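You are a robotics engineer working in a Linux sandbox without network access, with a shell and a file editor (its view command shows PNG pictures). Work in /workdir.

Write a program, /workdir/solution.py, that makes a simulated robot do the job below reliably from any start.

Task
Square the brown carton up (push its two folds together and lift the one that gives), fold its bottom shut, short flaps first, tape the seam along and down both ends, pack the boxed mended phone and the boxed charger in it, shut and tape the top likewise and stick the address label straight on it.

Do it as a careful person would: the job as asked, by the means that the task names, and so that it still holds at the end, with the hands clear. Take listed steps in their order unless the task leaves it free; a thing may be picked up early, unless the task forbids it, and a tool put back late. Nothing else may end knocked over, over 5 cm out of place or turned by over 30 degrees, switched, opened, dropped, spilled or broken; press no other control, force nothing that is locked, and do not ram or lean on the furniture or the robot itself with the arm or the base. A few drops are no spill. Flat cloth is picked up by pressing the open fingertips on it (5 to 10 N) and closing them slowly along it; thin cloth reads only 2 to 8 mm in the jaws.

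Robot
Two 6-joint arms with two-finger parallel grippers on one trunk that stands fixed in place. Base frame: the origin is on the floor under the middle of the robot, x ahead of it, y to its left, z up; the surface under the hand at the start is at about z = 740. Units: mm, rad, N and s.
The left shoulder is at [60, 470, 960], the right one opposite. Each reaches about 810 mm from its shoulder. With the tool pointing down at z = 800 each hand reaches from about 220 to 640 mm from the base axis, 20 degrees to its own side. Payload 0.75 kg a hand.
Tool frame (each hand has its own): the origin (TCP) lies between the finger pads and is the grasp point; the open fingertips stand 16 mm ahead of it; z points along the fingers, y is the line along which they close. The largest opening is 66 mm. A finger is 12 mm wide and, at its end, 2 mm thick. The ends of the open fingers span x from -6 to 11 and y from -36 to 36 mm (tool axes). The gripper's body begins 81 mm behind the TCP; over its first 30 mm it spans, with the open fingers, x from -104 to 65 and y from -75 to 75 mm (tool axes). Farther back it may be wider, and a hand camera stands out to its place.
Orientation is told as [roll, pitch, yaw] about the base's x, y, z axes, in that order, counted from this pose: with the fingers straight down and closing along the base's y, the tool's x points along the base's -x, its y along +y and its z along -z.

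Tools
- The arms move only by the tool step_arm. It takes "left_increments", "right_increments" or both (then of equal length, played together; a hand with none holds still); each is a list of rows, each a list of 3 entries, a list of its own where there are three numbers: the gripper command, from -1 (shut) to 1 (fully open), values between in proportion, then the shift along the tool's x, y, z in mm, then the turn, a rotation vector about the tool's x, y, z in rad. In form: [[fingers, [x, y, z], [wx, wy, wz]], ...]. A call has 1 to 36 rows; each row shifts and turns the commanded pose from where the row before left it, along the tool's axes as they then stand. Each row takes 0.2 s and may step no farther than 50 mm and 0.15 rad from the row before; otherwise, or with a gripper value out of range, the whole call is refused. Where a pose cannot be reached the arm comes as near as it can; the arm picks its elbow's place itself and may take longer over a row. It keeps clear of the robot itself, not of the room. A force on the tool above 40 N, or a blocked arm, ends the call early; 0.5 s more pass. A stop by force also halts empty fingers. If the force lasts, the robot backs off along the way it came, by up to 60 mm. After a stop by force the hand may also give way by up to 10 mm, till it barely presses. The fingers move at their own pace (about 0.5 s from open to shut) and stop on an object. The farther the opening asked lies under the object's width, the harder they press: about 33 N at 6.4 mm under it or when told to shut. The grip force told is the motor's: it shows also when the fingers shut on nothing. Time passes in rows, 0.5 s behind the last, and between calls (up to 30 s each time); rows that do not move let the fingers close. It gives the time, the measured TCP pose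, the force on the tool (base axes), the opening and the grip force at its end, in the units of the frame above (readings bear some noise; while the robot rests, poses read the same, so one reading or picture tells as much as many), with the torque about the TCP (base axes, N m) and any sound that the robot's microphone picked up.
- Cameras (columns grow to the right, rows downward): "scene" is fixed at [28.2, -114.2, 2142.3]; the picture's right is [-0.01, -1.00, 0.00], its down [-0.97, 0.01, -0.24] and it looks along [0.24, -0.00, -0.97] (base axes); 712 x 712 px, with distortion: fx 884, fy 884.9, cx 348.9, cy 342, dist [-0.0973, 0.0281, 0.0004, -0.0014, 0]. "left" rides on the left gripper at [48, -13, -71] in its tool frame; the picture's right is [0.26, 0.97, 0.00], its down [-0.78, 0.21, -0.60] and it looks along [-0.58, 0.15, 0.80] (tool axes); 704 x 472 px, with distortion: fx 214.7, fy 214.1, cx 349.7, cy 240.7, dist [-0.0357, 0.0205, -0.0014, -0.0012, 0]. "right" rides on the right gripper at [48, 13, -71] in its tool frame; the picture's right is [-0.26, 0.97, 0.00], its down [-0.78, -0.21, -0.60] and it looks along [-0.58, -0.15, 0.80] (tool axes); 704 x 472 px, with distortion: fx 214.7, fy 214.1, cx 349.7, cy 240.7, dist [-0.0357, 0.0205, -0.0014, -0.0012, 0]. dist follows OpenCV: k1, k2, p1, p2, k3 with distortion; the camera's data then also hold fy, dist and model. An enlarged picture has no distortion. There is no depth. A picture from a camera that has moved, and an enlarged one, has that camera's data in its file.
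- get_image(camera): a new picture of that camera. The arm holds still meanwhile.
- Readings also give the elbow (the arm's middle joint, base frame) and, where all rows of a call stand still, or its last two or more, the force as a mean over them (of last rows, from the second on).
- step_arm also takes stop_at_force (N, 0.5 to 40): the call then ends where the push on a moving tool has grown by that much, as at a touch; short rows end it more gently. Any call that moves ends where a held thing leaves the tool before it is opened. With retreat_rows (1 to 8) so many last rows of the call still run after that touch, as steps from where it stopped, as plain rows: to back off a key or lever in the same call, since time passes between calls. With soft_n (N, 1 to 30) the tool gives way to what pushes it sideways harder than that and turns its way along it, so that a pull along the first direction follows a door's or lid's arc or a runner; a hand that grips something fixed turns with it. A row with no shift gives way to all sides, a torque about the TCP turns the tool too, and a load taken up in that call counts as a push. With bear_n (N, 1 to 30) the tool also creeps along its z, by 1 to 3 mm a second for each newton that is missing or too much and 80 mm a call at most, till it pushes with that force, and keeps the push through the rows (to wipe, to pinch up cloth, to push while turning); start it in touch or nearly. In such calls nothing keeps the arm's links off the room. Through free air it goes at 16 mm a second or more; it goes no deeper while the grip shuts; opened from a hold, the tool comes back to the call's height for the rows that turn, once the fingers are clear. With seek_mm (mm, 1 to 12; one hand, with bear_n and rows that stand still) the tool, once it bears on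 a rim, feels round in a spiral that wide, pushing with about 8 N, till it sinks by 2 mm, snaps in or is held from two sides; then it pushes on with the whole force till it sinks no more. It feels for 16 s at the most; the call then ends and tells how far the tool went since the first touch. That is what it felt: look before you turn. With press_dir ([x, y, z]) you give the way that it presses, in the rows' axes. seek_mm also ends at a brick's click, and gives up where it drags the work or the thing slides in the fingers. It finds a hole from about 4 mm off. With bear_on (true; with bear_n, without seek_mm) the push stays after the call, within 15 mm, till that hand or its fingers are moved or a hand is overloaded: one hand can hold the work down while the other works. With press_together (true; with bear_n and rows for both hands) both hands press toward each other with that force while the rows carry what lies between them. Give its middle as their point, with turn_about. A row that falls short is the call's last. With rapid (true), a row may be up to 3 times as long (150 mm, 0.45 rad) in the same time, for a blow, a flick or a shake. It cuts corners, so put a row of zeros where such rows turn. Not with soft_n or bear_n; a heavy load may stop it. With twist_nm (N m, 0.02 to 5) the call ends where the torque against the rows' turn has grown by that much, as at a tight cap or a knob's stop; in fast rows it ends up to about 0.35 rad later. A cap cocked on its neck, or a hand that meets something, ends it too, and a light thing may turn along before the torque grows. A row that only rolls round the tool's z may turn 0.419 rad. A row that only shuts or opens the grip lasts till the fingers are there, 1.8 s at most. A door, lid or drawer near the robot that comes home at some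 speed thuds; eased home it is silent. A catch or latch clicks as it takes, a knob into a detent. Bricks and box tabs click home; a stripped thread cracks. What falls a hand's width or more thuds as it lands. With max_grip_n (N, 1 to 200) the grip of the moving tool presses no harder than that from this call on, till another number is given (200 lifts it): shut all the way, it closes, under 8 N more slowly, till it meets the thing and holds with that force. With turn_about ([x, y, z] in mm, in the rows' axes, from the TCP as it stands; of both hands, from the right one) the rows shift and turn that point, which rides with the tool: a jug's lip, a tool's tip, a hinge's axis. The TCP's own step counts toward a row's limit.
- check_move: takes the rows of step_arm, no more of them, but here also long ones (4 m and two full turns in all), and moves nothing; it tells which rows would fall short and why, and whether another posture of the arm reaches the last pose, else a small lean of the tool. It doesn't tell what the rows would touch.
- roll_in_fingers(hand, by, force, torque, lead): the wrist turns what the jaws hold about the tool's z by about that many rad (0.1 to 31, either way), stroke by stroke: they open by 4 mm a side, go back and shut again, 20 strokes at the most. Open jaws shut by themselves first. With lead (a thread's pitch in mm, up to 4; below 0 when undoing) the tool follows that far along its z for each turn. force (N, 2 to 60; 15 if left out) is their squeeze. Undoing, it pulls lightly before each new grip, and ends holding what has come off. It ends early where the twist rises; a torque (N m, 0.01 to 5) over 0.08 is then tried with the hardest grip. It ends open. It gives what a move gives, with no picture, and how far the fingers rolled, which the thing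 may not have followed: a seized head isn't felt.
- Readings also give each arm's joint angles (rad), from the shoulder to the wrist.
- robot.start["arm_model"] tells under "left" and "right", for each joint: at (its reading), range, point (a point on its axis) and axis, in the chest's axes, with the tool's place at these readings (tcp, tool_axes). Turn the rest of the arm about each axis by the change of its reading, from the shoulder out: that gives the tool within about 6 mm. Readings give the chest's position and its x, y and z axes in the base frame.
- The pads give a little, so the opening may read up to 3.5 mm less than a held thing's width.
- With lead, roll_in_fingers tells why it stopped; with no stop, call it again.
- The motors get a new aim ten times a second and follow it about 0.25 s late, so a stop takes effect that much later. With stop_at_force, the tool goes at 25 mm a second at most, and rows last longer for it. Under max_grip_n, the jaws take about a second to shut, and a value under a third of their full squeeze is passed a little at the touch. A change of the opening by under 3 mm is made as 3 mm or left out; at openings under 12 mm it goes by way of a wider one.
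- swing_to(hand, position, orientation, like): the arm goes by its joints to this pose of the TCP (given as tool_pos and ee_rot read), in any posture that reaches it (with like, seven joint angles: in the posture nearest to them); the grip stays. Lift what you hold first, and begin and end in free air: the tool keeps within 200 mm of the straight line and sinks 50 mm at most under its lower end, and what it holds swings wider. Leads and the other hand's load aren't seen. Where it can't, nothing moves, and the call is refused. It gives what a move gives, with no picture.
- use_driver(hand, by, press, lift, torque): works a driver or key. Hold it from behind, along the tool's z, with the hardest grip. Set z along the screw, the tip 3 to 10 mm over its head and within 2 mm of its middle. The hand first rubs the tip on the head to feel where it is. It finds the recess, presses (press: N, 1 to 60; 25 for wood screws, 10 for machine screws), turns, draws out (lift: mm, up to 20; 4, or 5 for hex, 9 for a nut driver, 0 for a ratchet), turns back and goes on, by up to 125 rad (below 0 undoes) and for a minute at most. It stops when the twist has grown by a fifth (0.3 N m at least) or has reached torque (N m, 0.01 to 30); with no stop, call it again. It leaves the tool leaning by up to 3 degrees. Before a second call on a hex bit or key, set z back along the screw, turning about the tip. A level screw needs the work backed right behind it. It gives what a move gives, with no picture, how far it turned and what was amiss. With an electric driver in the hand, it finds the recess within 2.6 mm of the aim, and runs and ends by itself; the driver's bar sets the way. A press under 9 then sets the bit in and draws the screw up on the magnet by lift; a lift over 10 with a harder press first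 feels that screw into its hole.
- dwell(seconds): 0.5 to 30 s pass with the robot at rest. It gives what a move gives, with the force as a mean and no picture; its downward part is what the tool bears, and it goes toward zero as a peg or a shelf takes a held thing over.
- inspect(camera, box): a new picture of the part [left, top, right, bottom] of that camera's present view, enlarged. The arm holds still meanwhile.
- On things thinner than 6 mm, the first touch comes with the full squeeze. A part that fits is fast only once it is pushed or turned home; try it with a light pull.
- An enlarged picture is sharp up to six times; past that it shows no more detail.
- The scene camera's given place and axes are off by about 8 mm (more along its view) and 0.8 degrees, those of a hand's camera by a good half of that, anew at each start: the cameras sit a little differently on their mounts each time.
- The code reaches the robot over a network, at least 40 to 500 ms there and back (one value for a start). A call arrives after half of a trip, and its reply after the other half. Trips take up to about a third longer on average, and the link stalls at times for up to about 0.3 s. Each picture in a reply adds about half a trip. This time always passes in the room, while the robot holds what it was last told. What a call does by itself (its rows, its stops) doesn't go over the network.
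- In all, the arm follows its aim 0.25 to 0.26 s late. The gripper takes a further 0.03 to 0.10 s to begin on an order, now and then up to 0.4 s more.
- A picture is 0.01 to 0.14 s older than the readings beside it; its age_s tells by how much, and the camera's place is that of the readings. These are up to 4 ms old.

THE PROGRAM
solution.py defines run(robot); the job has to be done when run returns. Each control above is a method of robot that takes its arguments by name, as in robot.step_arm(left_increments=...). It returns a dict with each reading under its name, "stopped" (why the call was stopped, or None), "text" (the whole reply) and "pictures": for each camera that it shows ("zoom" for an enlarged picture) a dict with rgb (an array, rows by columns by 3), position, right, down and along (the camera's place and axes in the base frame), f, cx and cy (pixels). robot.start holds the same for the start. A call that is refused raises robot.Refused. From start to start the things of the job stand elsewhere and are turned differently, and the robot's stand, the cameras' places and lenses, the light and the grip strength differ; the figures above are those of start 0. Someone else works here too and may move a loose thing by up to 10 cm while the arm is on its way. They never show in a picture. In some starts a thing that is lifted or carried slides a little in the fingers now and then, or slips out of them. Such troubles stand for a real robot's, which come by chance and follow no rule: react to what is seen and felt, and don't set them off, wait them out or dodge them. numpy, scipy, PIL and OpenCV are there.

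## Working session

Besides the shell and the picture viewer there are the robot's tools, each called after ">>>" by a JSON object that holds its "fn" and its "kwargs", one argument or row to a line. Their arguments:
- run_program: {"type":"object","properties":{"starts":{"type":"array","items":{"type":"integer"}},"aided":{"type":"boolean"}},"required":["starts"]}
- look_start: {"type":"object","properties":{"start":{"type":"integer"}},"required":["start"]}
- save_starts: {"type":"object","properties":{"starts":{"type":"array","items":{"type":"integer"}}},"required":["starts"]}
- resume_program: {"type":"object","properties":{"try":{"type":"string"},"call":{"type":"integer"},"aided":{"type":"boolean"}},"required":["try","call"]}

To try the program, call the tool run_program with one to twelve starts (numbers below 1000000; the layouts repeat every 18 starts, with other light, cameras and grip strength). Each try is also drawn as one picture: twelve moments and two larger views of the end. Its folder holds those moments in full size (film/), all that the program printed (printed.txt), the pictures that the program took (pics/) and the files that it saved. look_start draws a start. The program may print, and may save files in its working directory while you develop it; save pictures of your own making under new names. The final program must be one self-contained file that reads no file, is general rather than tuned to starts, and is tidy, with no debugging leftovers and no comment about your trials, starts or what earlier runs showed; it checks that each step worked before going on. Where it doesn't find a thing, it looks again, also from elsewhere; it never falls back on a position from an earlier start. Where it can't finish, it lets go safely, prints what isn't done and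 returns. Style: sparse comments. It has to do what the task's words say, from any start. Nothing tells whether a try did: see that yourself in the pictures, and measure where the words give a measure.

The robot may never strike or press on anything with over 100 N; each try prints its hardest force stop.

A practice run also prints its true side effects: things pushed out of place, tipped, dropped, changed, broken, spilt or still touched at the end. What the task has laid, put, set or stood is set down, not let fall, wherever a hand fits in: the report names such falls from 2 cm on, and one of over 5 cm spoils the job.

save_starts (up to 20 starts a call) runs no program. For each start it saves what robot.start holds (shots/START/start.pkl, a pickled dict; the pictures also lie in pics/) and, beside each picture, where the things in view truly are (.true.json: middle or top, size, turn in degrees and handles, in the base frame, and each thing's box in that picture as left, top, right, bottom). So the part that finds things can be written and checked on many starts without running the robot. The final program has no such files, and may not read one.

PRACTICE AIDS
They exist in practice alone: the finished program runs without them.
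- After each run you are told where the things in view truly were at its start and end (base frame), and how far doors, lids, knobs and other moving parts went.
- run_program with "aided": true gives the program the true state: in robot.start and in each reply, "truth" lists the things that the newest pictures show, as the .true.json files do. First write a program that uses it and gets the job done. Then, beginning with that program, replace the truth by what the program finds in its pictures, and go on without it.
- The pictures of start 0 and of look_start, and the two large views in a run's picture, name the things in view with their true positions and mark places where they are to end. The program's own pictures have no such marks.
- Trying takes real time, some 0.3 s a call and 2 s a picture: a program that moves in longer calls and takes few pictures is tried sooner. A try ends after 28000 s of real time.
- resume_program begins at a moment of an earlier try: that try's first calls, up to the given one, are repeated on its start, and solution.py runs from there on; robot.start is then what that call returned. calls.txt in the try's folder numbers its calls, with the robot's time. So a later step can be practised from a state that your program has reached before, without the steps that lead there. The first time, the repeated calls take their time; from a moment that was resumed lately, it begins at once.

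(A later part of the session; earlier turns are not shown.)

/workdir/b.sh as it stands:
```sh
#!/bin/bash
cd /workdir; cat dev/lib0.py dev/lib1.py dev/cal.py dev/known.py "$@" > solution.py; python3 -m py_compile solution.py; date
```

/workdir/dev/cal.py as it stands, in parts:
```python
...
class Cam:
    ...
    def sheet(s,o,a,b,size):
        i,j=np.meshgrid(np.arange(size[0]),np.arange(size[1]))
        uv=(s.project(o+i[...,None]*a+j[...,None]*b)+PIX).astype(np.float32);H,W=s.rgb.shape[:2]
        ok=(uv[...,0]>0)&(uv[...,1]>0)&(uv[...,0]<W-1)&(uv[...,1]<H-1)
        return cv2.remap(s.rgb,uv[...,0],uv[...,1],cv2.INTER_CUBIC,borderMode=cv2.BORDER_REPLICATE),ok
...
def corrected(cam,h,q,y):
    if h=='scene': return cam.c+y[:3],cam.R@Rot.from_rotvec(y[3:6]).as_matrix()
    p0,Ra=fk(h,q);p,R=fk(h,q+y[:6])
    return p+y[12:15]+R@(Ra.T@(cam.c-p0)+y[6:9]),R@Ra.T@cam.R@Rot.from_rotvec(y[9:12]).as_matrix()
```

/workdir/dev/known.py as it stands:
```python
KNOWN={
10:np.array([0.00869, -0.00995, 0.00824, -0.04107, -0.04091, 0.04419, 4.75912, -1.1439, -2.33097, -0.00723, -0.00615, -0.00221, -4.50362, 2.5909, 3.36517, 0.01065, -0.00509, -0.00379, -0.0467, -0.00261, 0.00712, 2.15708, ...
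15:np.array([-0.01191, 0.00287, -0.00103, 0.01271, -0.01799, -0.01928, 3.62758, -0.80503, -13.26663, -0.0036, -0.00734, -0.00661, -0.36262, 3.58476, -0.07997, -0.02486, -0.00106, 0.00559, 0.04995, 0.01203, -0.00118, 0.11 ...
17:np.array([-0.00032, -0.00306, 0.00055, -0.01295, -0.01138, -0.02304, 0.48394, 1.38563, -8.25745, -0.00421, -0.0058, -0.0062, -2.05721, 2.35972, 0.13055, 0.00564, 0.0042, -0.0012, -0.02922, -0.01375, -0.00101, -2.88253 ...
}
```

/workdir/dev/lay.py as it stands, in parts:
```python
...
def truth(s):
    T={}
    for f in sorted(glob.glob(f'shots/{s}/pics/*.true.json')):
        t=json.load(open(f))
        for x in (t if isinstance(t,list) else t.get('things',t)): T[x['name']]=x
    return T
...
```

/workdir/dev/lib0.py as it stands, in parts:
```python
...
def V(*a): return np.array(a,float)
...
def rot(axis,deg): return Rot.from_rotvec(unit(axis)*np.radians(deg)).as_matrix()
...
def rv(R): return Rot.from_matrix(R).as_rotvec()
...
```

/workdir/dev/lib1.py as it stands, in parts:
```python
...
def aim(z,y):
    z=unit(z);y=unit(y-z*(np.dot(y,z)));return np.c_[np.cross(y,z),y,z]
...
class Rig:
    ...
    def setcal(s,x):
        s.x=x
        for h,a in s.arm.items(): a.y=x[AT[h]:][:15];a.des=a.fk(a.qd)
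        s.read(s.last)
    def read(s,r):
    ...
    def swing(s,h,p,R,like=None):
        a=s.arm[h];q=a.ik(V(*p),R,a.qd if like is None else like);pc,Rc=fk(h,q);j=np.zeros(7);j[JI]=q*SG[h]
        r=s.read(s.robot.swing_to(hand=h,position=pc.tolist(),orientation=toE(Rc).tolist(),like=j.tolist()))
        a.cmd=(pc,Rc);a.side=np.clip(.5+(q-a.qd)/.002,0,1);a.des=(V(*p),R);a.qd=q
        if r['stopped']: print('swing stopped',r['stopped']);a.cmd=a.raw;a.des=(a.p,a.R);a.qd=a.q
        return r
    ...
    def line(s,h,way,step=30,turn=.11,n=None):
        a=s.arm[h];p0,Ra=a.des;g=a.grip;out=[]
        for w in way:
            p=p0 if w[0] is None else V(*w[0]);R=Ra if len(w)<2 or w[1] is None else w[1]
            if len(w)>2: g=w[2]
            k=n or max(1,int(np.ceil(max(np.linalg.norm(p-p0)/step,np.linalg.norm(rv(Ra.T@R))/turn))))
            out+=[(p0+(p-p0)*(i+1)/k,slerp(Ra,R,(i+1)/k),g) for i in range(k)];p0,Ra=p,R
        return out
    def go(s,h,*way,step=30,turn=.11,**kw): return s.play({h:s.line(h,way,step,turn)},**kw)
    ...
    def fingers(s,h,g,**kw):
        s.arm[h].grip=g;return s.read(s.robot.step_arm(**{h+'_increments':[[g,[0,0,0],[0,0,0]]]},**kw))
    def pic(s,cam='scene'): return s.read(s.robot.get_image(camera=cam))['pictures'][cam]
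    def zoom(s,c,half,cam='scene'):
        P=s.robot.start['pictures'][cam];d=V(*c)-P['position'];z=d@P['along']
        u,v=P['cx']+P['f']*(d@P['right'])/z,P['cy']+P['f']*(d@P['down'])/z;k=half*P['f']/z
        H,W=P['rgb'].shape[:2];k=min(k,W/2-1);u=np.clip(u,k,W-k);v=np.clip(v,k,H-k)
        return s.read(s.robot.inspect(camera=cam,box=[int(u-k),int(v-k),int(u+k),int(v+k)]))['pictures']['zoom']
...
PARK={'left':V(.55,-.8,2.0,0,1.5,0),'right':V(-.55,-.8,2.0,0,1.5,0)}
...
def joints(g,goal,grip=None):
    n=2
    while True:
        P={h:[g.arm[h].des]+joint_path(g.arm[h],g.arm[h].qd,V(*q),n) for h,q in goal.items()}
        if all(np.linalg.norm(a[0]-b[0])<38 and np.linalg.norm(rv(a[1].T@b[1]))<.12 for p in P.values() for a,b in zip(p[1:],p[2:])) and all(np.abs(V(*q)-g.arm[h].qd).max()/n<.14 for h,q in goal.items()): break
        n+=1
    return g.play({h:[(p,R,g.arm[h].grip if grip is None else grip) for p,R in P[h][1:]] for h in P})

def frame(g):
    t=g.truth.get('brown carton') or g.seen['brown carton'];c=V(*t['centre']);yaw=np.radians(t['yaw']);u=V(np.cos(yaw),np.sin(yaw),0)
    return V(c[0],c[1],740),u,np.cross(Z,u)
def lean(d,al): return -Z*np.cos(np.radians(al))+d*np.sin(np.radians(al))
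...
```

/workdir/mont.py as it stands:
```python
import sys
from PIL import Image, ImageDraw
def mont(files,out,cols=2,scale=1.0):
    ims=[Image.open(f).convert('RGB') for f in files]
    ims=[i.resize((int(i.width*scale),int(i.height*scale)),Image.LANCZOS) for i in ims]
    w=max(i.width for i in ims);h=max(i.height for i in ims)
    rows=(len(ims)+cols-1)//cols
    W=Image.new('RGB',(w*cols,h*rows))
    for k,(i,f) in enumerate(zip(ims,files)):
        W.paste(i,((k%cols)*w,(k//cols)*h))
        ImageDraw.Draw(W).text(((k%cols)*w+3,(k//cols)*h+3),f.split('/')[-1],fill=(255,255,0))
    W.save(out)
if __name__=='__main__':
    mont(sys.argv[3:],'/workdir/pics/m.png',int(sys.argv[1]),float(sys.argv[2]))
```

View /workdir/pics/lay.png

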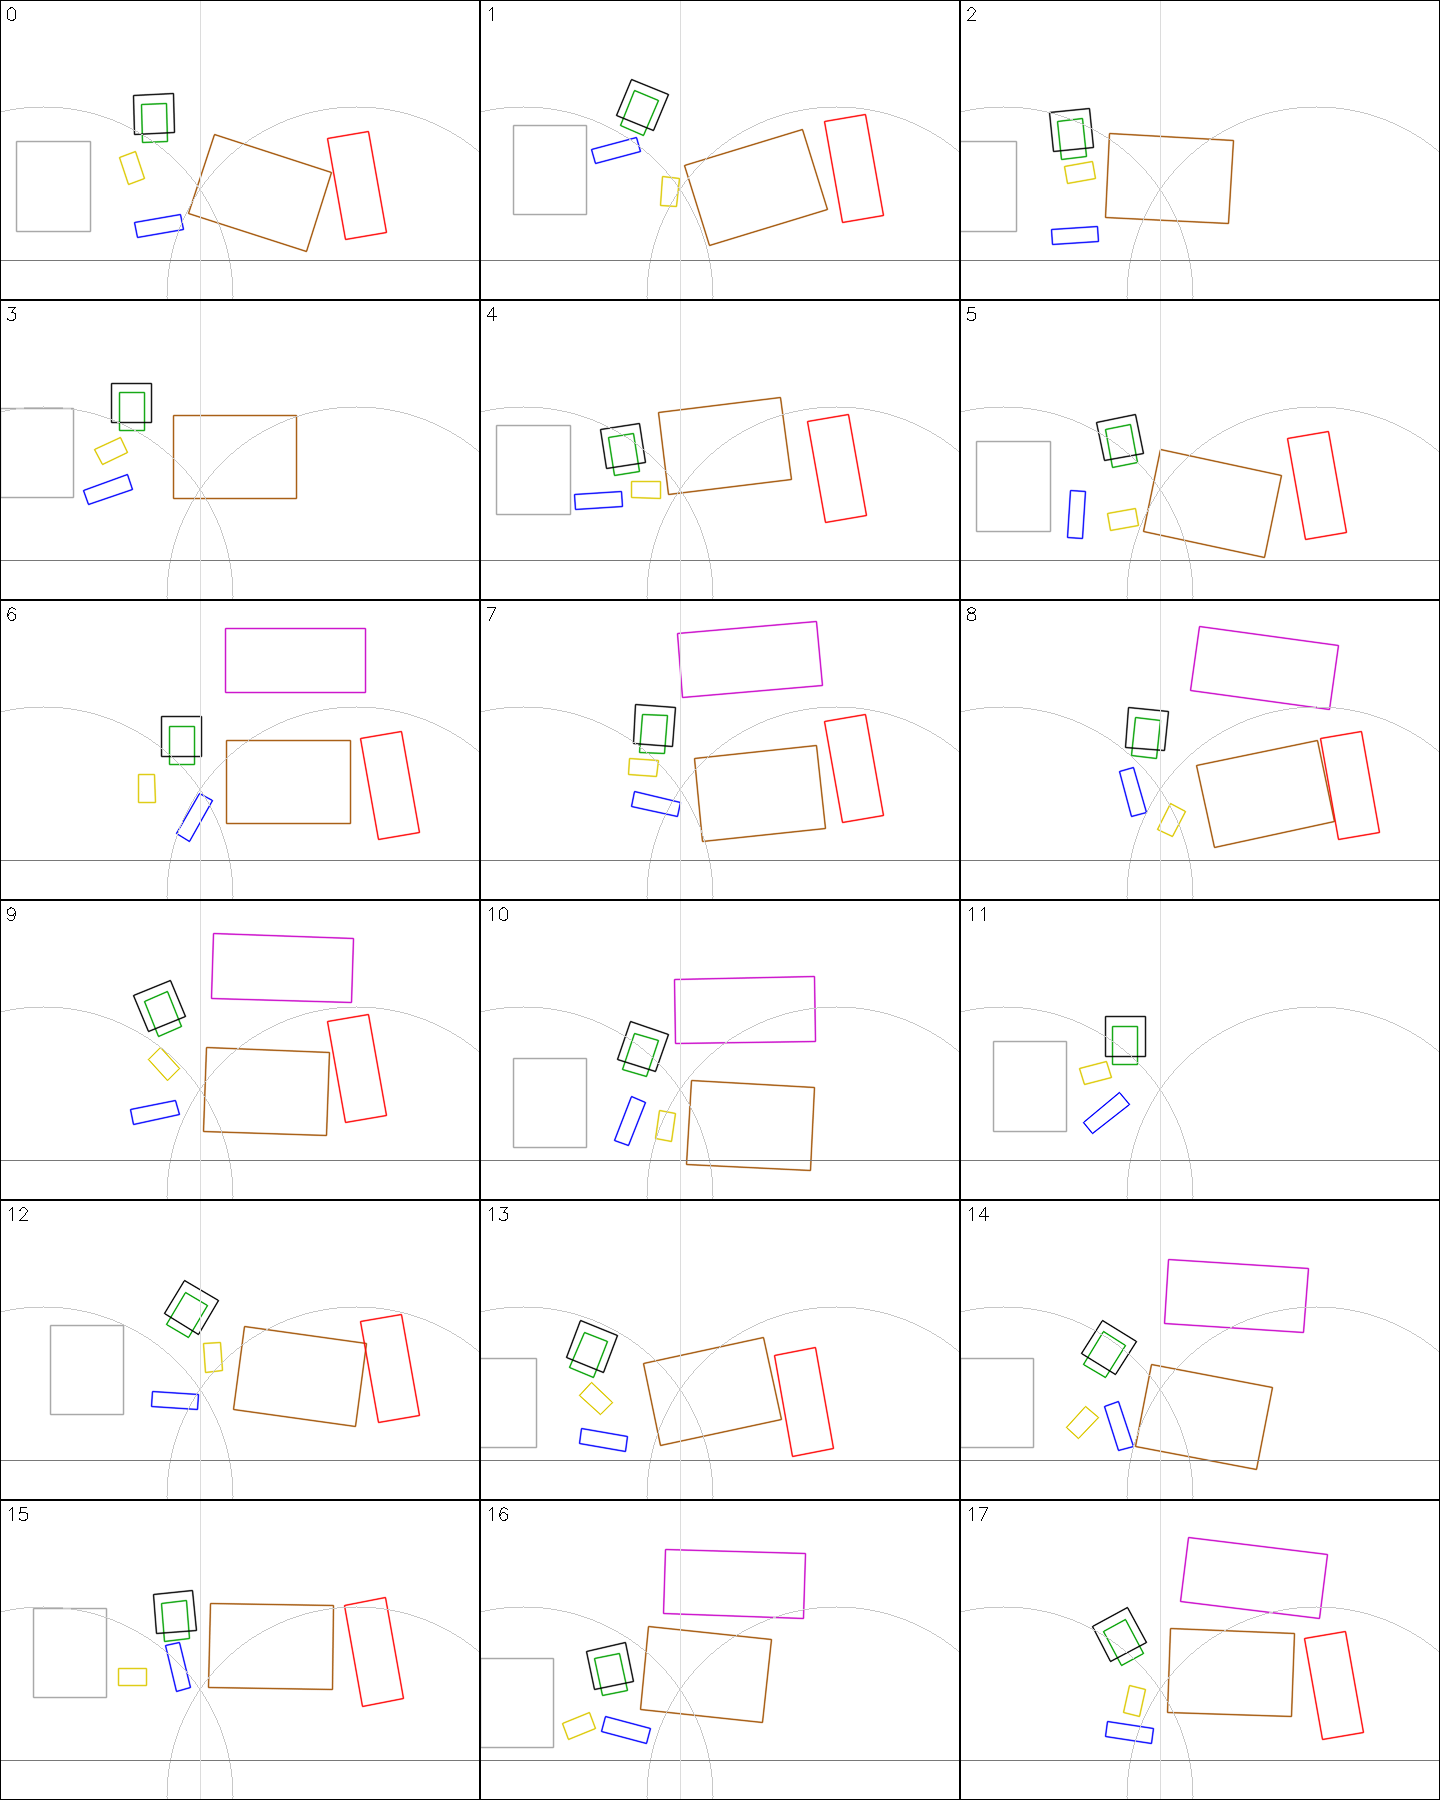

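```bash
cd /workdir && cat > dev/e9.py <<'EOF'
def gsay(g,tag):
    t=g.truth.get('red tape gun');a=g.arm['right']
    print(tag,g.clock,'p',a.p.round(),'e',(a.p-a.des[0]).round(),'er',np.degrees(rv(a.R@a.des[1].T)),'F',a.f,'T',a.t.round(2).tolist(),'gap',a.gap,g.last['right_gripper_force'],t and (t['centre'],t['yaw'],t['tilt'],t['handles']))
def run(robot):
    g=Rig(robot);g.setcal(KNOWN[17])
    joints(g,{'left':PARK['left'],'right':V(.9,-.5,1.7,0,1.5,0)})
    g.zoom(V(394,-521,770),190);g.zoom(V(480,-500,770),90)
    H=V(305,-554,769);d=rot(Z,10)@X;n=np.cross(Z,d)
    g.swing('right',V(480,-400,850),aim(V(0.2,-1,-1),X));g.pic('right')
    g.swing('right',V(490,-560,850),aim(V(0.2,.5,-1),Y));g.pic('right')
    R=aim(-Z,n);P=H+d*35
    g.swing('right',P+Z*100,R);g.pic('right')
    g.go('right',(P+Z*30,),(P-Z*4,),step=12);gsay(g,'at')
    g.fingers('right',-1);gsay(g,'shut');g.pic('right')
    g.go('right',(P+Z*20,),step=8);gsay(g,'l20')
    g.go('right',(P+Z*120,),step=15);gsay(g,'l120');g.pic('right');g.pic('left')
    g.read(robot.dwell(seconds=5));gsay(g,'wait')
    g.go('right',(P+Z*0,),step=10);gsay(g,'down')
    g.fingers('right',1);g.go('right',(P+Z*100,));gsay(g,'up')
EOF
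./b.sh dev/e9.py
```

```text
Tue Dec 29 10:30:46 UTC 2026
```

>>> {"fn": "run_program", "kwargs": {
  "starts": [17],
  "aided": true
}}

```text
start 17: the program ran to its end; ended at 38 s after 20 calls; force stops 0; side effects: none; picture: runs/014_start17/film.png
truly, at the start (base frame, mm): brown carton middle [435.0, -138.0, 742.0], turned -92.0 degrees; boxed mended phone middle [252.0, 91.0, 765.0], turned -98.0 degrees; brown carton inside top [390.0, -136.0, 818.0], turned -92.0 degrees; boxed charger middle [347.0, 77.0, 755.0], turned 167.0 degrees; address label middle [523.0, 110.0, 815.0], turned -62.0 degrees; brown carton back wall middle [430.0, -288.0, 751.0], turned to 178.0 degrees (shut 90.0, open 0.0); brown carton back bottom flap middle [341.0, -285.0, 751.0], turned to 0.0 degrees (shut 90.0, open 0.0); brown carton back top flap middle [518.0, -291.0, 751.0], turned to 0.0 degrees (shut 90.0, open 0.0); brown carton front bottom flap middle [346.0, -135.0, 742.0], turned to 0.0 degrees (shut 90.0, open 0.0); brown carton left wall middle [436.0, -103.0, 748.0], turned to 2.0 degrees (shut 90.0, open 0.0); brown carton left bottom flap middle [351.0, -100.0, 748.0], turned to 0.0 degrees (shut 90.0, open 0.0); brown carton front top flap middle [523.0, -141.0, 742.0], turned to 0.0 degrees (shut 90.0, open 0.0); brown carton left top flap middle [521.0, -106.0, 748.0], turned to 0.0 degrees (shut 90.0, open 0.0); label feeder middle [546.0, 122.0, 777.0], turned -62.0 degrees; red tape gun middle [394.0, -521.0, 769.0], turned 10.0 degrees; leaflet middle [716.0, -282.0, 873.0], turned -97.0 degrees
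truly, at the end (base frame, mm): boxed mended phone middle [252.0, 91.0, 765.0], turned -98.0 degrees; brown carton inside top [390.0, -136.0, 818.0], turned -92.0 degrees; boxed charger middle [347.0, 77.0, 755.0], turned 167.0 degrees; address label middle [523.0, 110.0, 815.0], turned -62.0 degrees; red tape gun middle [392.0, -519.0, 769.0], turned 10.0 degrees; orange press pad middle [315.0, -704.0, 767.0], turned -90.0 degrees; press pad rest middle [315.0, -704.0, 752.0], turned -90.0 degrees; orange press pad middle [490.0, -704.0, 767.0], turned -90.0 degrees; press pad rest middle [490.0, -704.0, 752.0], turned -90.0 degrees; brown carton right bottom flap middle [344.0, -320.0, 744.0], turned to -0.0 degrees (shut 90.0, open 0.0); cracked black glass middle [324.0, -808.0, 768.0], turned -90.0 degrees; bare display middle [308.0, -808.0, 766.0], turned -90.0 degrees; brown carton back bottom flap middle [341.0, -285.0, 751.0], turned to 0.0 degrees (shut 90.0, open 0.0); brown carton back wall middle [430.0, -288.0, 751.0], turned to 178.0 degrees (shut 90.0, open 0.0); brown carton right top flap middle [513.0, -326.0, 744.0], turned to -0.0 degrees (shut 90.0, open 0.0); display rest middle [308.0, -854.0, 752.0], turned -90.0 degrees
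truly, parts that move: brown carton back wall turns from 90 (shut) to 0 (open) degrees: 178 at the start, 178 to 178 on the way, 178 at the end; brown carton back bottom flap turns from 90 (shut) to 0 (open) degrees: 0 at the start, 0 to 0 on the way, 0 at the end; brown carton back top flap turns from 90 (shut) to 0 (open) degrees: 0 at the start, 0 to 0 on the way, 0 at the end; brown carton front bottom flap turns from 90 (shut) to 0 (open) degrees: 0 at the start, 0 to 0 on the way, 0 at the end; brown carton left wall turns from 90 (shut) to 0 (open) degrees: 2 at the start, 2 to 2 on the way, 2 at the end; brown carton left bottom flap turns from 90 (shut) to 0 (open) degrees: 0 at the start, 0 to 0 on the way, 0 at the end; brown carton front top flap turns from 90 (shut) to 0 (open) degrees: 0 at the start, 0 to 0 on the way, 0 at the end; brown carton left top flap turns from 90 (shut) to 0 (open) degrees: 0 at the start, 0 to 0 on the way, 0 at the end
IK right [ 339.5 -547.9  765. ] [-0.28, 0.31, 2.32, -3.11, -0.49, 2.69]
at 18.6 p [ 339. -543.  765.] e [-1.  4.  0.] er [ 1.9 -0.5  0.1] F [ 0.7 -1.   1.9] T [0.04, 0.11, 0.02] gap 66.0 0.0 ([394.0, -521.0, 769.0], 10.0, 0, [[305.0, -554.0, 769.0]])
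shut 20.1 p [ 338. -543.  763.] e [-1.  5. -2.] er [ 1.8 -0.4  0.1] F [ 0.3 -2.4  5.8] T [0.08, 0.05, -0.02] gap 21.8 31.6 ([394.0, -519.0, 769.0], 8.0, 0, [[304.0, -549.0, 769.0]])
IK right [ 339.5 -547.9  789. ] [-0.28, 0.23, 2.31, -3.11, -0.58, 2.69]
l20 22.1 p [ 338. -543.  785.] e [-2.  5. -4.] er [2.6 0.2 0.1] F [-1.2  0.2 -8.3] T [-0.17, 0.05, -0.01] gap 21.8 32.0 ([393.0, -516.0, 785.0], 11.0, 6, [[305.0, -550.0, 794.0]])
IK right [ 339.5 -547.9  889. ] [-0.28, -0.03, 2.21, -3.11, -0.94, 2.69]
l120 24.4 p [ 336. -548.  884.] e [-3. -0. -5.] er [ 2.3 -0.   0.1] F [ 0.8  0.5 -8.2] T [-0.17, 0.09, -0.05] gap 21.8 32.0 ([388.0, -521.0, 852.0], 12.0, 37, [[317.0, -554.0, 907.0]])
wait 31.2 p [ 337. -549.  887.] e [-3. -1. -2.] er [ 2.3 -0.1  0.2] F [ 1.5  0.1 -8.1] T [-0.19, 0.15, -0.03] gap 21.7 32.4 ([388.0, -522.0, 854.0], 11.0, 37, [[318.0, -554.0, 910.0]])
IK right [ 339.5 -547.9  769. ] [-0.28, 0.3, 2.32, -3.11, -0.51, 2.69]
down 34.5 p [ 337. -544.  767.] e [-2.  4. -2.] er [ 2.  -0.6 -0.1] F [ 0.4 -0.7  0.9] T [-0.12, -0.15, -0.01] gap 21.8 32.0 ([392.0, -518.0, 772.0], 10.0, 1, [[303.0, -551.0, 773.0]])
IK right [ 339.5 -547.9  869. ] [-0.28, 0.01, 2.24, -3.11, -0.87, 2.69]
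up 37.7 p [ 338. -546.  869.] e [-1.  2. -0.] er [ 2.1 -0.8  0. ] F [ 0.1  0.7 -3.9] T [-0.02, -0.1, -0.03] gap 65.6 0.0 ([392.0, -519.0, 769.0], 10.0, 0, [[303.0, -552.0, 769.0]])
```

```bash
cd /workdir && ls runs/014_start17/pics | grep png; python3 mont.py 2 1 runs/014_start17/pics/0{02,03}_zoom.png runs/014_start17/pics/0{05,07,09,12,15,16}_*.png
```

```text
000_left.png
000_right.png
000_scene.png
003_zoom.png
004_zoom.png
006_right.png
009_right.png
011_right.png
015_right.png
019_right.png
020_left.pngTraceback (most recent call last):
  File "/workdir/mont.py", line 14, in <module>
    mont(sys.argv[3:],'/workdir/pics/m.png',int(sys.argv[1]),float(sys.argv[2]))
    ~~~~^^^^^^^^^^^^^^^^^^^^^^^^^^^^^^^^^^^^^^^^^^^^^^^^^^^^^^^^^^^^^^^^^^^^^^^^
  File "/workdir/mont.py", line 4, in mont
    ims=[Image.open(f).convert('RGB') for f in files]
         ~~~~~~~~~~^^^
    fp = builtins.open(filename, "rb")
FileNotFoundError: [Errno 2] No such file or directory: 'runs/014_start17/pics/002_zoom.png'
```

View /workdir/pics/m.png

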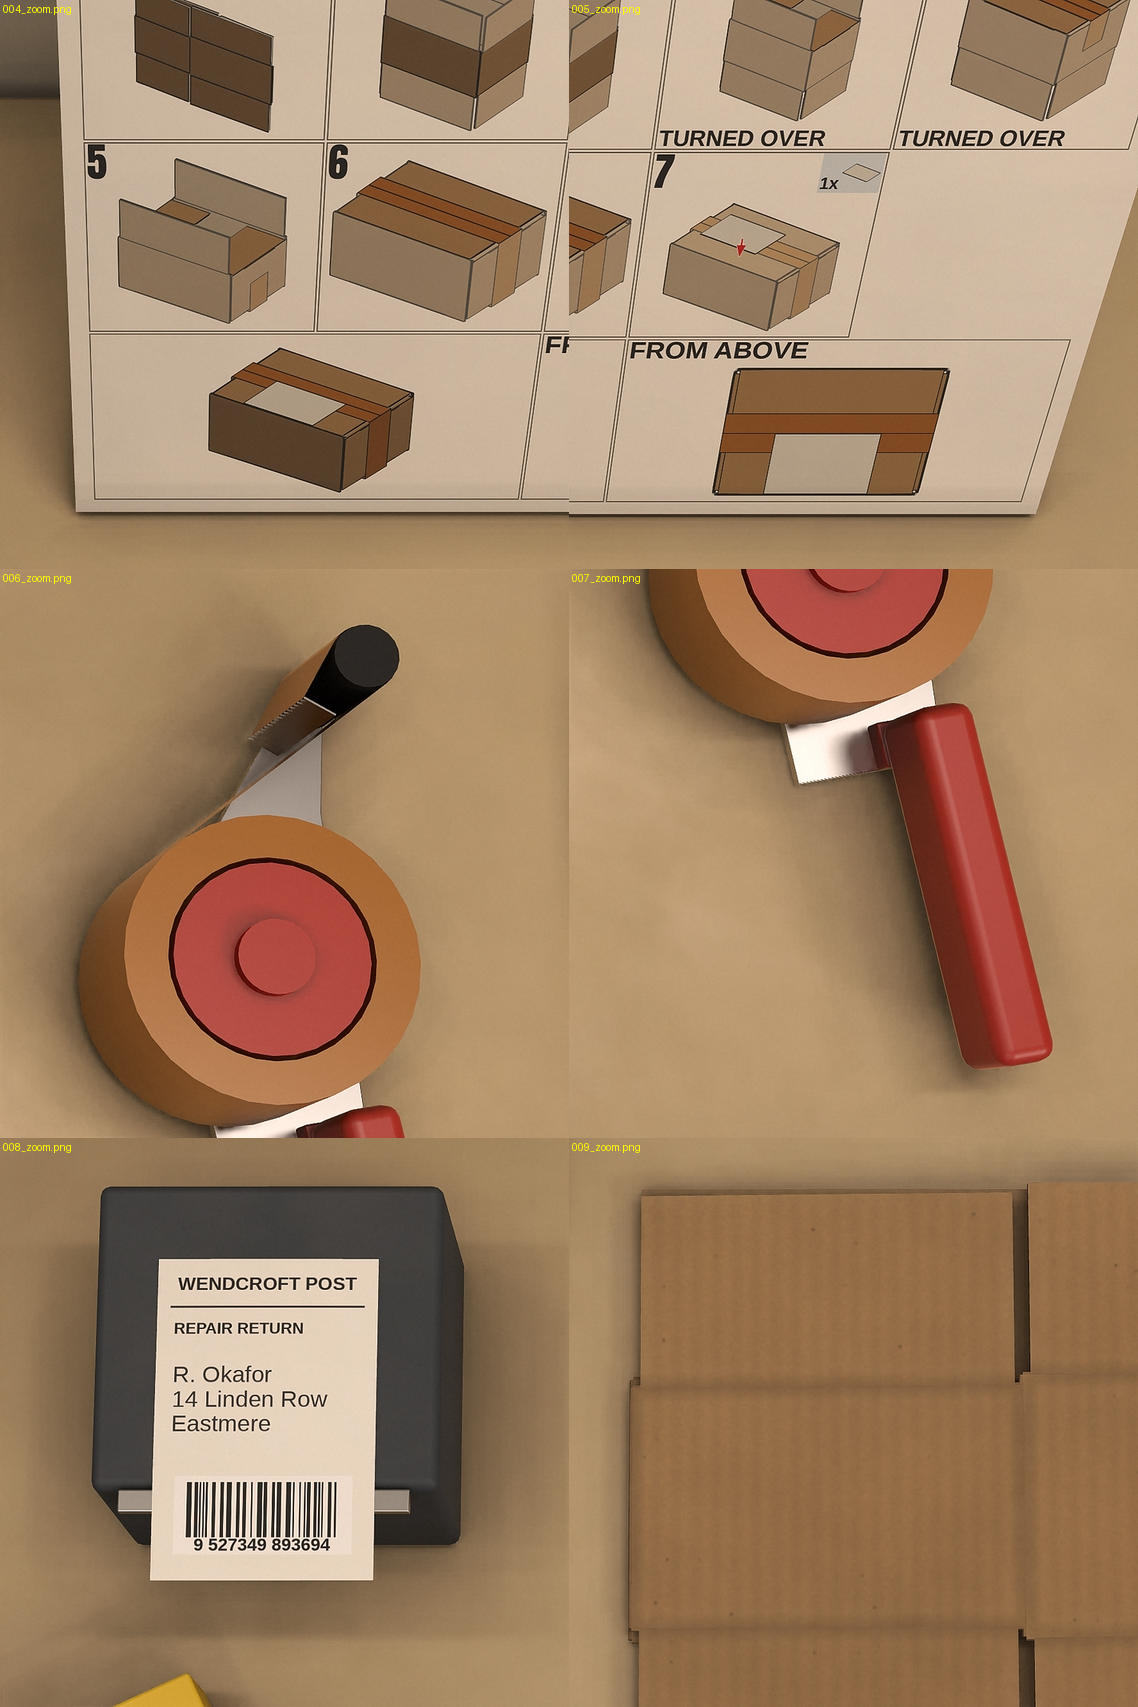

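```bash
cd /workdir && cat > mont.py <<'EOF'
import sys,os
from PIL import Image, ImageDraw
def mont(files,out,cols=2,scale=1.0):
    ims=[Image.open(f).convert('RGB') for f in files]
    ims=[i.resize((int(i.width*scale),int(i.height*scale)),Image.LANCZOS) for i in ims]
    w=max(i.width for i in ims);hs=[max(i.height for i in ims[k:k+cols]) for k in range(0,len(ims),cols)]
    W=Image.new('RGB',(w*cols,sum(hs)))
    for k,(i,f) in enumerate(zip(ims,files)):
        xy=((k%cols)*w,sum(hs[:k//cols]));W.paste(i,xy)
        ImageDraw.Draw(W).text((xy[0]+3,xy[1]+3),f.split('/')[-1],fill=(255,255,0))
    W.save(out)
if __name__=='__main__':
    if os.path.exists('/workdir/pics/m.png'): os.remove('/workdir/pics/m.png')
    mont(sys.argv[3:],'/workdir/pics/m.png',int(sys.argv[1]),float(sys.argv[2]))
EOF
python3 mont.py 2 1 runs/014_start17/pics/0{03,04}_zoom.png runs/014_start17/pics/0{06,09,15,19}_right.png
```

```text
(no output)
```

View /workdir/pics/m.png

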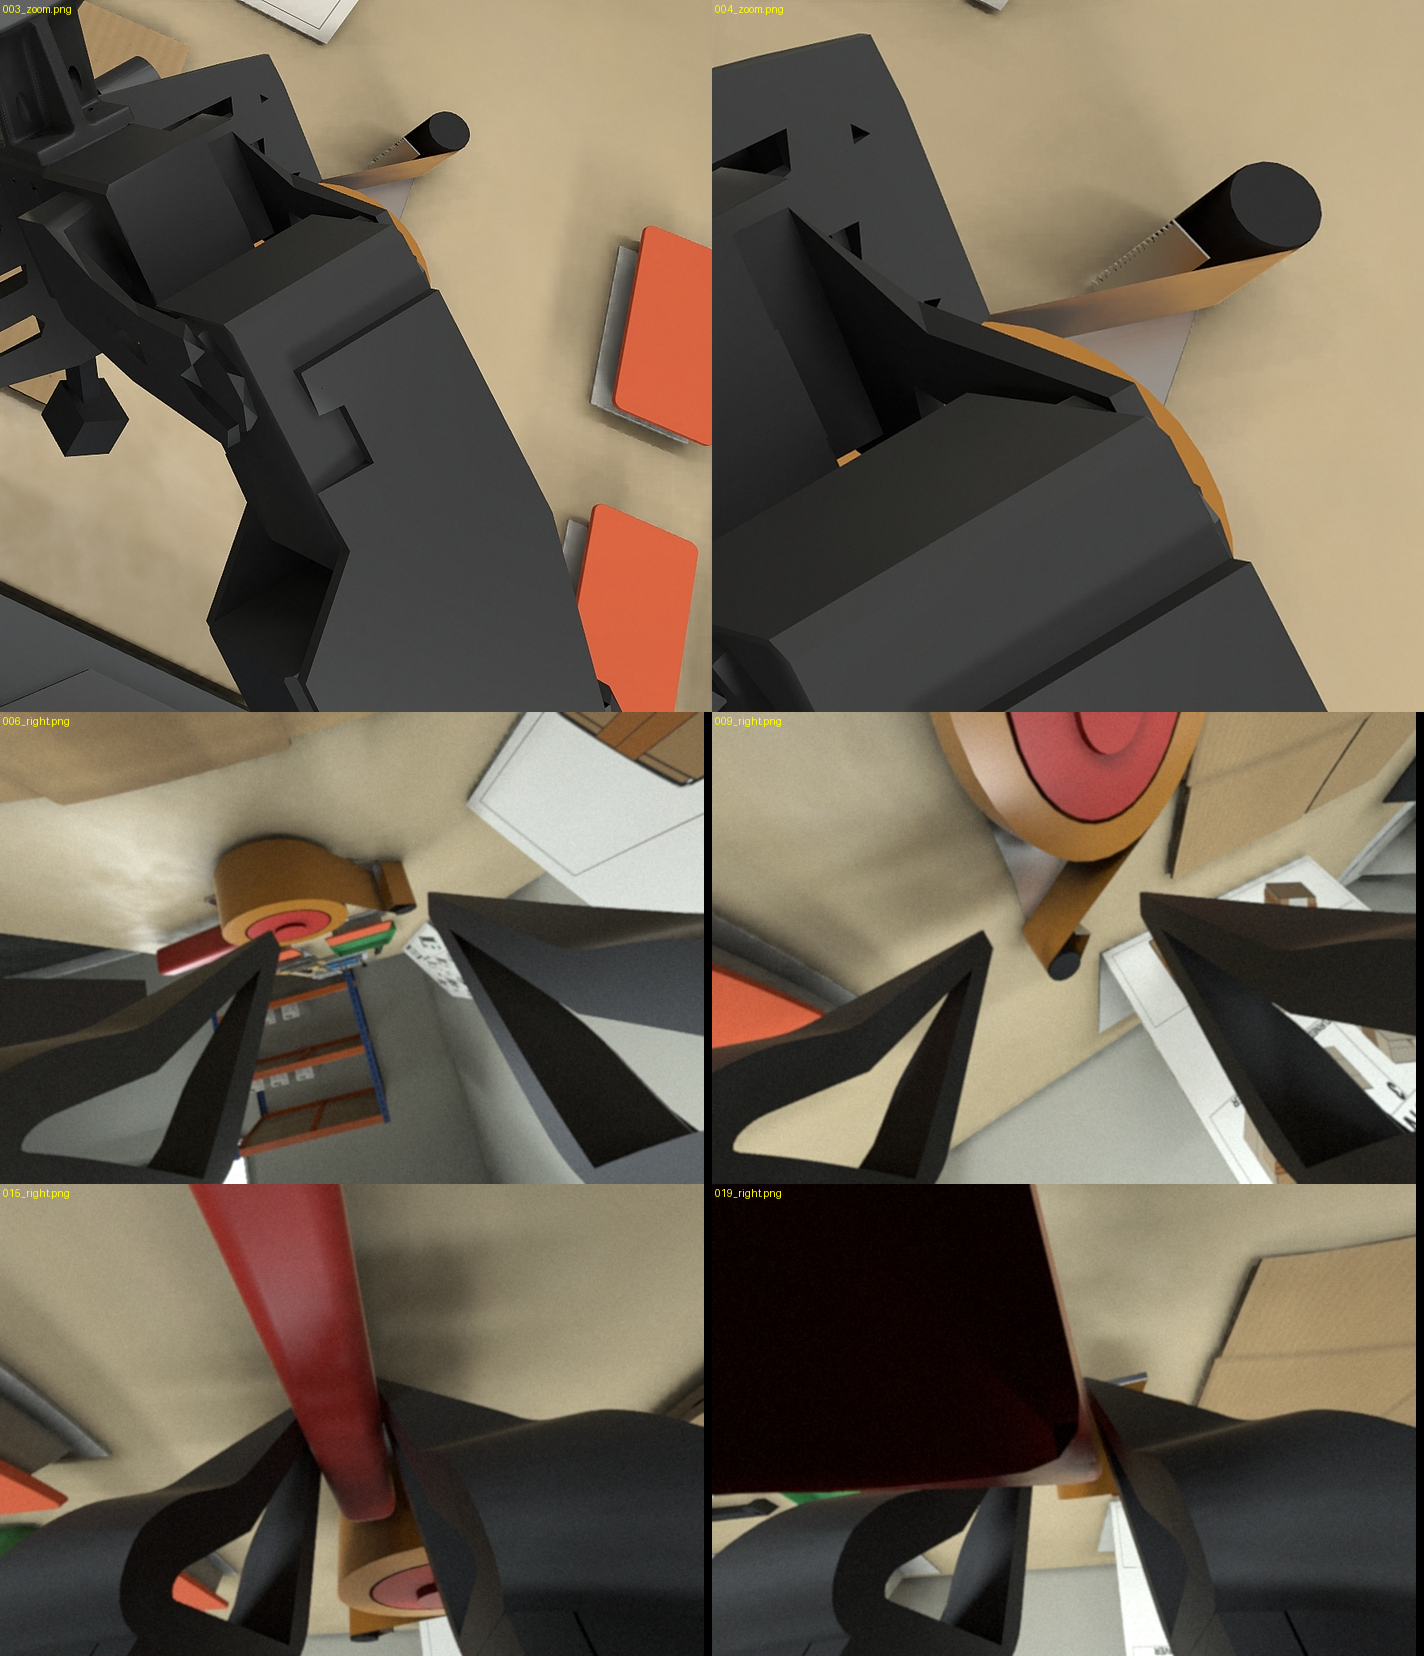

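```bash
cd /workdir && cat > dev/off.py <<'EOF'
import sys,glob
for f in ('lib0','lib1','cal','known'): exec(open(f'/workdir/dev/{f}.py').read())
from PIL import Image
def load(png):
    P=json.load(open(png[:-4]+'.json'));P['rgb']=np.array(Image.open(png).convert('RGB'));return P
def scam(png,x):
    c=Cam(load(png));c.c,c.R=corrected(c,'scene',None,x[30:]);return c
def save(im,name='m'): Image.fromarray(im).save(f'/workdir/pics/{name}.png')
EOF
cat > /tmp/g.py <<'EOF'
exec(open('/workdir/dev/off.py').read())
out=[]
for s,c0 in ((15,(494,-521)),):
  f=sorted(glob.glob(f'runs/008_start{s}/pics/*zoom.png'))[1];cam=scam(f,KNOWN[s]);print(cam.c)
  d=rot(Z,10)@X;n=np.cross(Z,d)
  for z in (797,785,741):
    k=3;im,_=cam.sheet(V(*c0,z)-d*170+n*80,d/k,-n/k,(340*k,160*k));im=im.copy()
    for gx in range(-160,170,20): cv2.line(im,((gx+170)*k,0),((gx+170)*k,12),(0,0,0));cv2.putText(im,str(gx),((gx+170)*k-12,24),0,.35,(0,0,0))
    for gy in range(-60,70,20): cv2.line(im,(0,(80-gy)*k),(12,(80-gy)*k),(0,0,0));cv2.putText(im,str(gy),(14,(80-gy)*k+4),0,.35,(0,0,0))
    for gx in range(-160,170,20):
        for gy in range(-60,70,20): cv2.circle(im,((gx+170)*k,(80-gy)*k),1,(0,255,255),-1)
    out.append(im)
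save(np.vstack(out))
EOF
python3 /tmp/g.py
```

```text
[ 251.2   25.  1730.8]
```

View /workdir/pics/m.png

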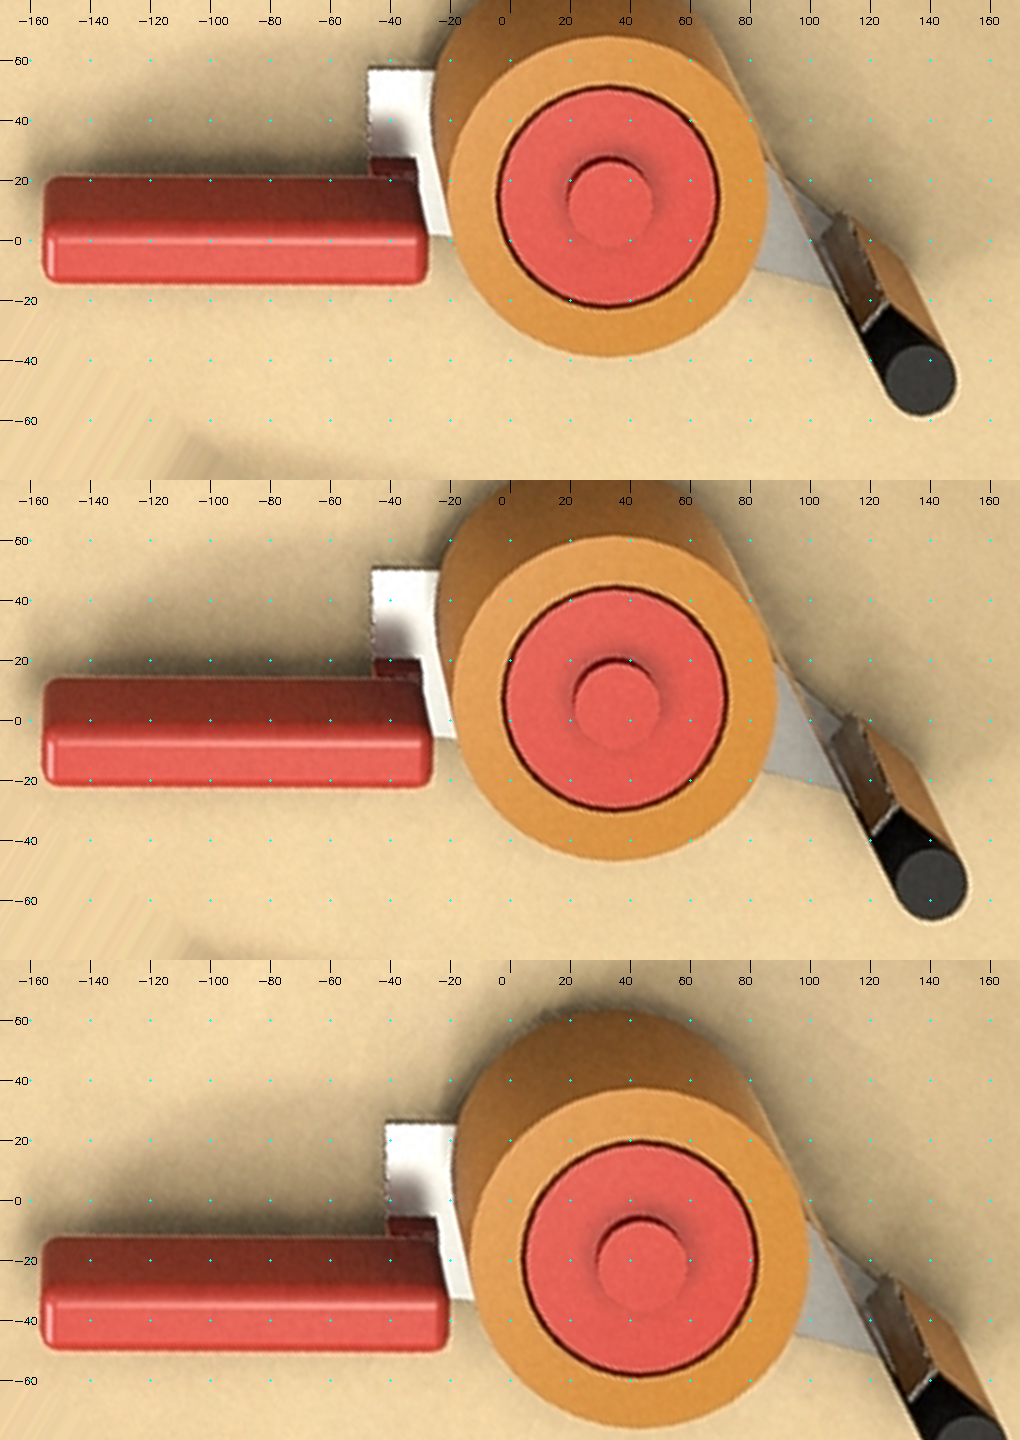

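```bash
cd /workdir
cat > dev/e9.py <<'EOF'
def gsay(g,tag):
    t=g.truth.get('red tape gun');a=g.arm['right'];o=''
    if t:
        c=a.R.T@(V(*t['centre'])-a.p);h=a.R.T@(V(*t['handles'][0])-a.p);o=f"c{c} h{h} tilt{t['tilt']}"
    b=g.truth.get('brown carton')
    print(tag,g.clock,'e',(a.p-a.des[0]).round(),'er',np.degrees(rv(a.R@a.des[1].T)),'F',a.f,'T',a.t.round(2).tolist(),'g',a.gap,o,b and b['centre'])
def run(robot):
    g=Rig(robot);g.setcal(KNOWN[17])
    joints(g,{'left':PARK['left']});g.pic()
    d=rot(Z,10)@X;n=np.cross(Z,d);G=V(394,-521,769)-d*153.5-n*17;s0=48
    R=aim(lean(d,10),n);P=G+d*s0;E=G+d*307-Z*29
    g.swing('right',P+Z*100,R);g.go('right',(P+Z*30,),(P,),step=12);gsay(g,'at')
    g.fingers('right',-1,max_grip_n=14);gsay(g,'shut');g.pic()
    for a,b in ((0,20),(20,40),(40,55)):
        g.go('right',*[(E+rot(n,f)@(P-E),aim(lean(d,10+25*f/55),n)) for f in np.linspace(a,b,6)[1:]],step=20);gsay(g,f'arc{b}')
    g.fingers('right',-1,max_grip_n=200);gsay(g,'hard')
    c,u,v=frame(g)
    def hold(roller,al):
        R=aim(lean(-u,al),-u);return (roller-R[:,2]*(295-s0)+R[:,1]*33.5,R)
    g.go('right',(g.arm['right'].des[0]+Z*50,),step=15);gsay(g,'lift')
    S=c+u*60+Z*(12.6+12)
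    g.go('right',hold(S+Z*60+u*200,25),hold(S+Z*30,25),step=20);gsay(g,'over');g.pic('right');g.zoom(S,200)
    for dz in (5,0,-3,-6,-9):
        g.go('right',hold(S+Z*dz,25),step=5);gsay(g,f'dz{dz}')
    for k in (20,50,100):
        g.go('right',hold(S+Z*dz+u*k,25),step=5);gsay(g,f'k{k}')
    g.zoom(S,200)
    for k in (10,30,60):
        g.go('right',hold(S+Z*k+u*100,25),step=5);gsay(g,f'up{k}')
    g.zoom(S,200);g.pic('right')
EOF
./b.sh dev/e9.py
```

```text
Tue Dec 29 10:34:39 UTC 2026
```

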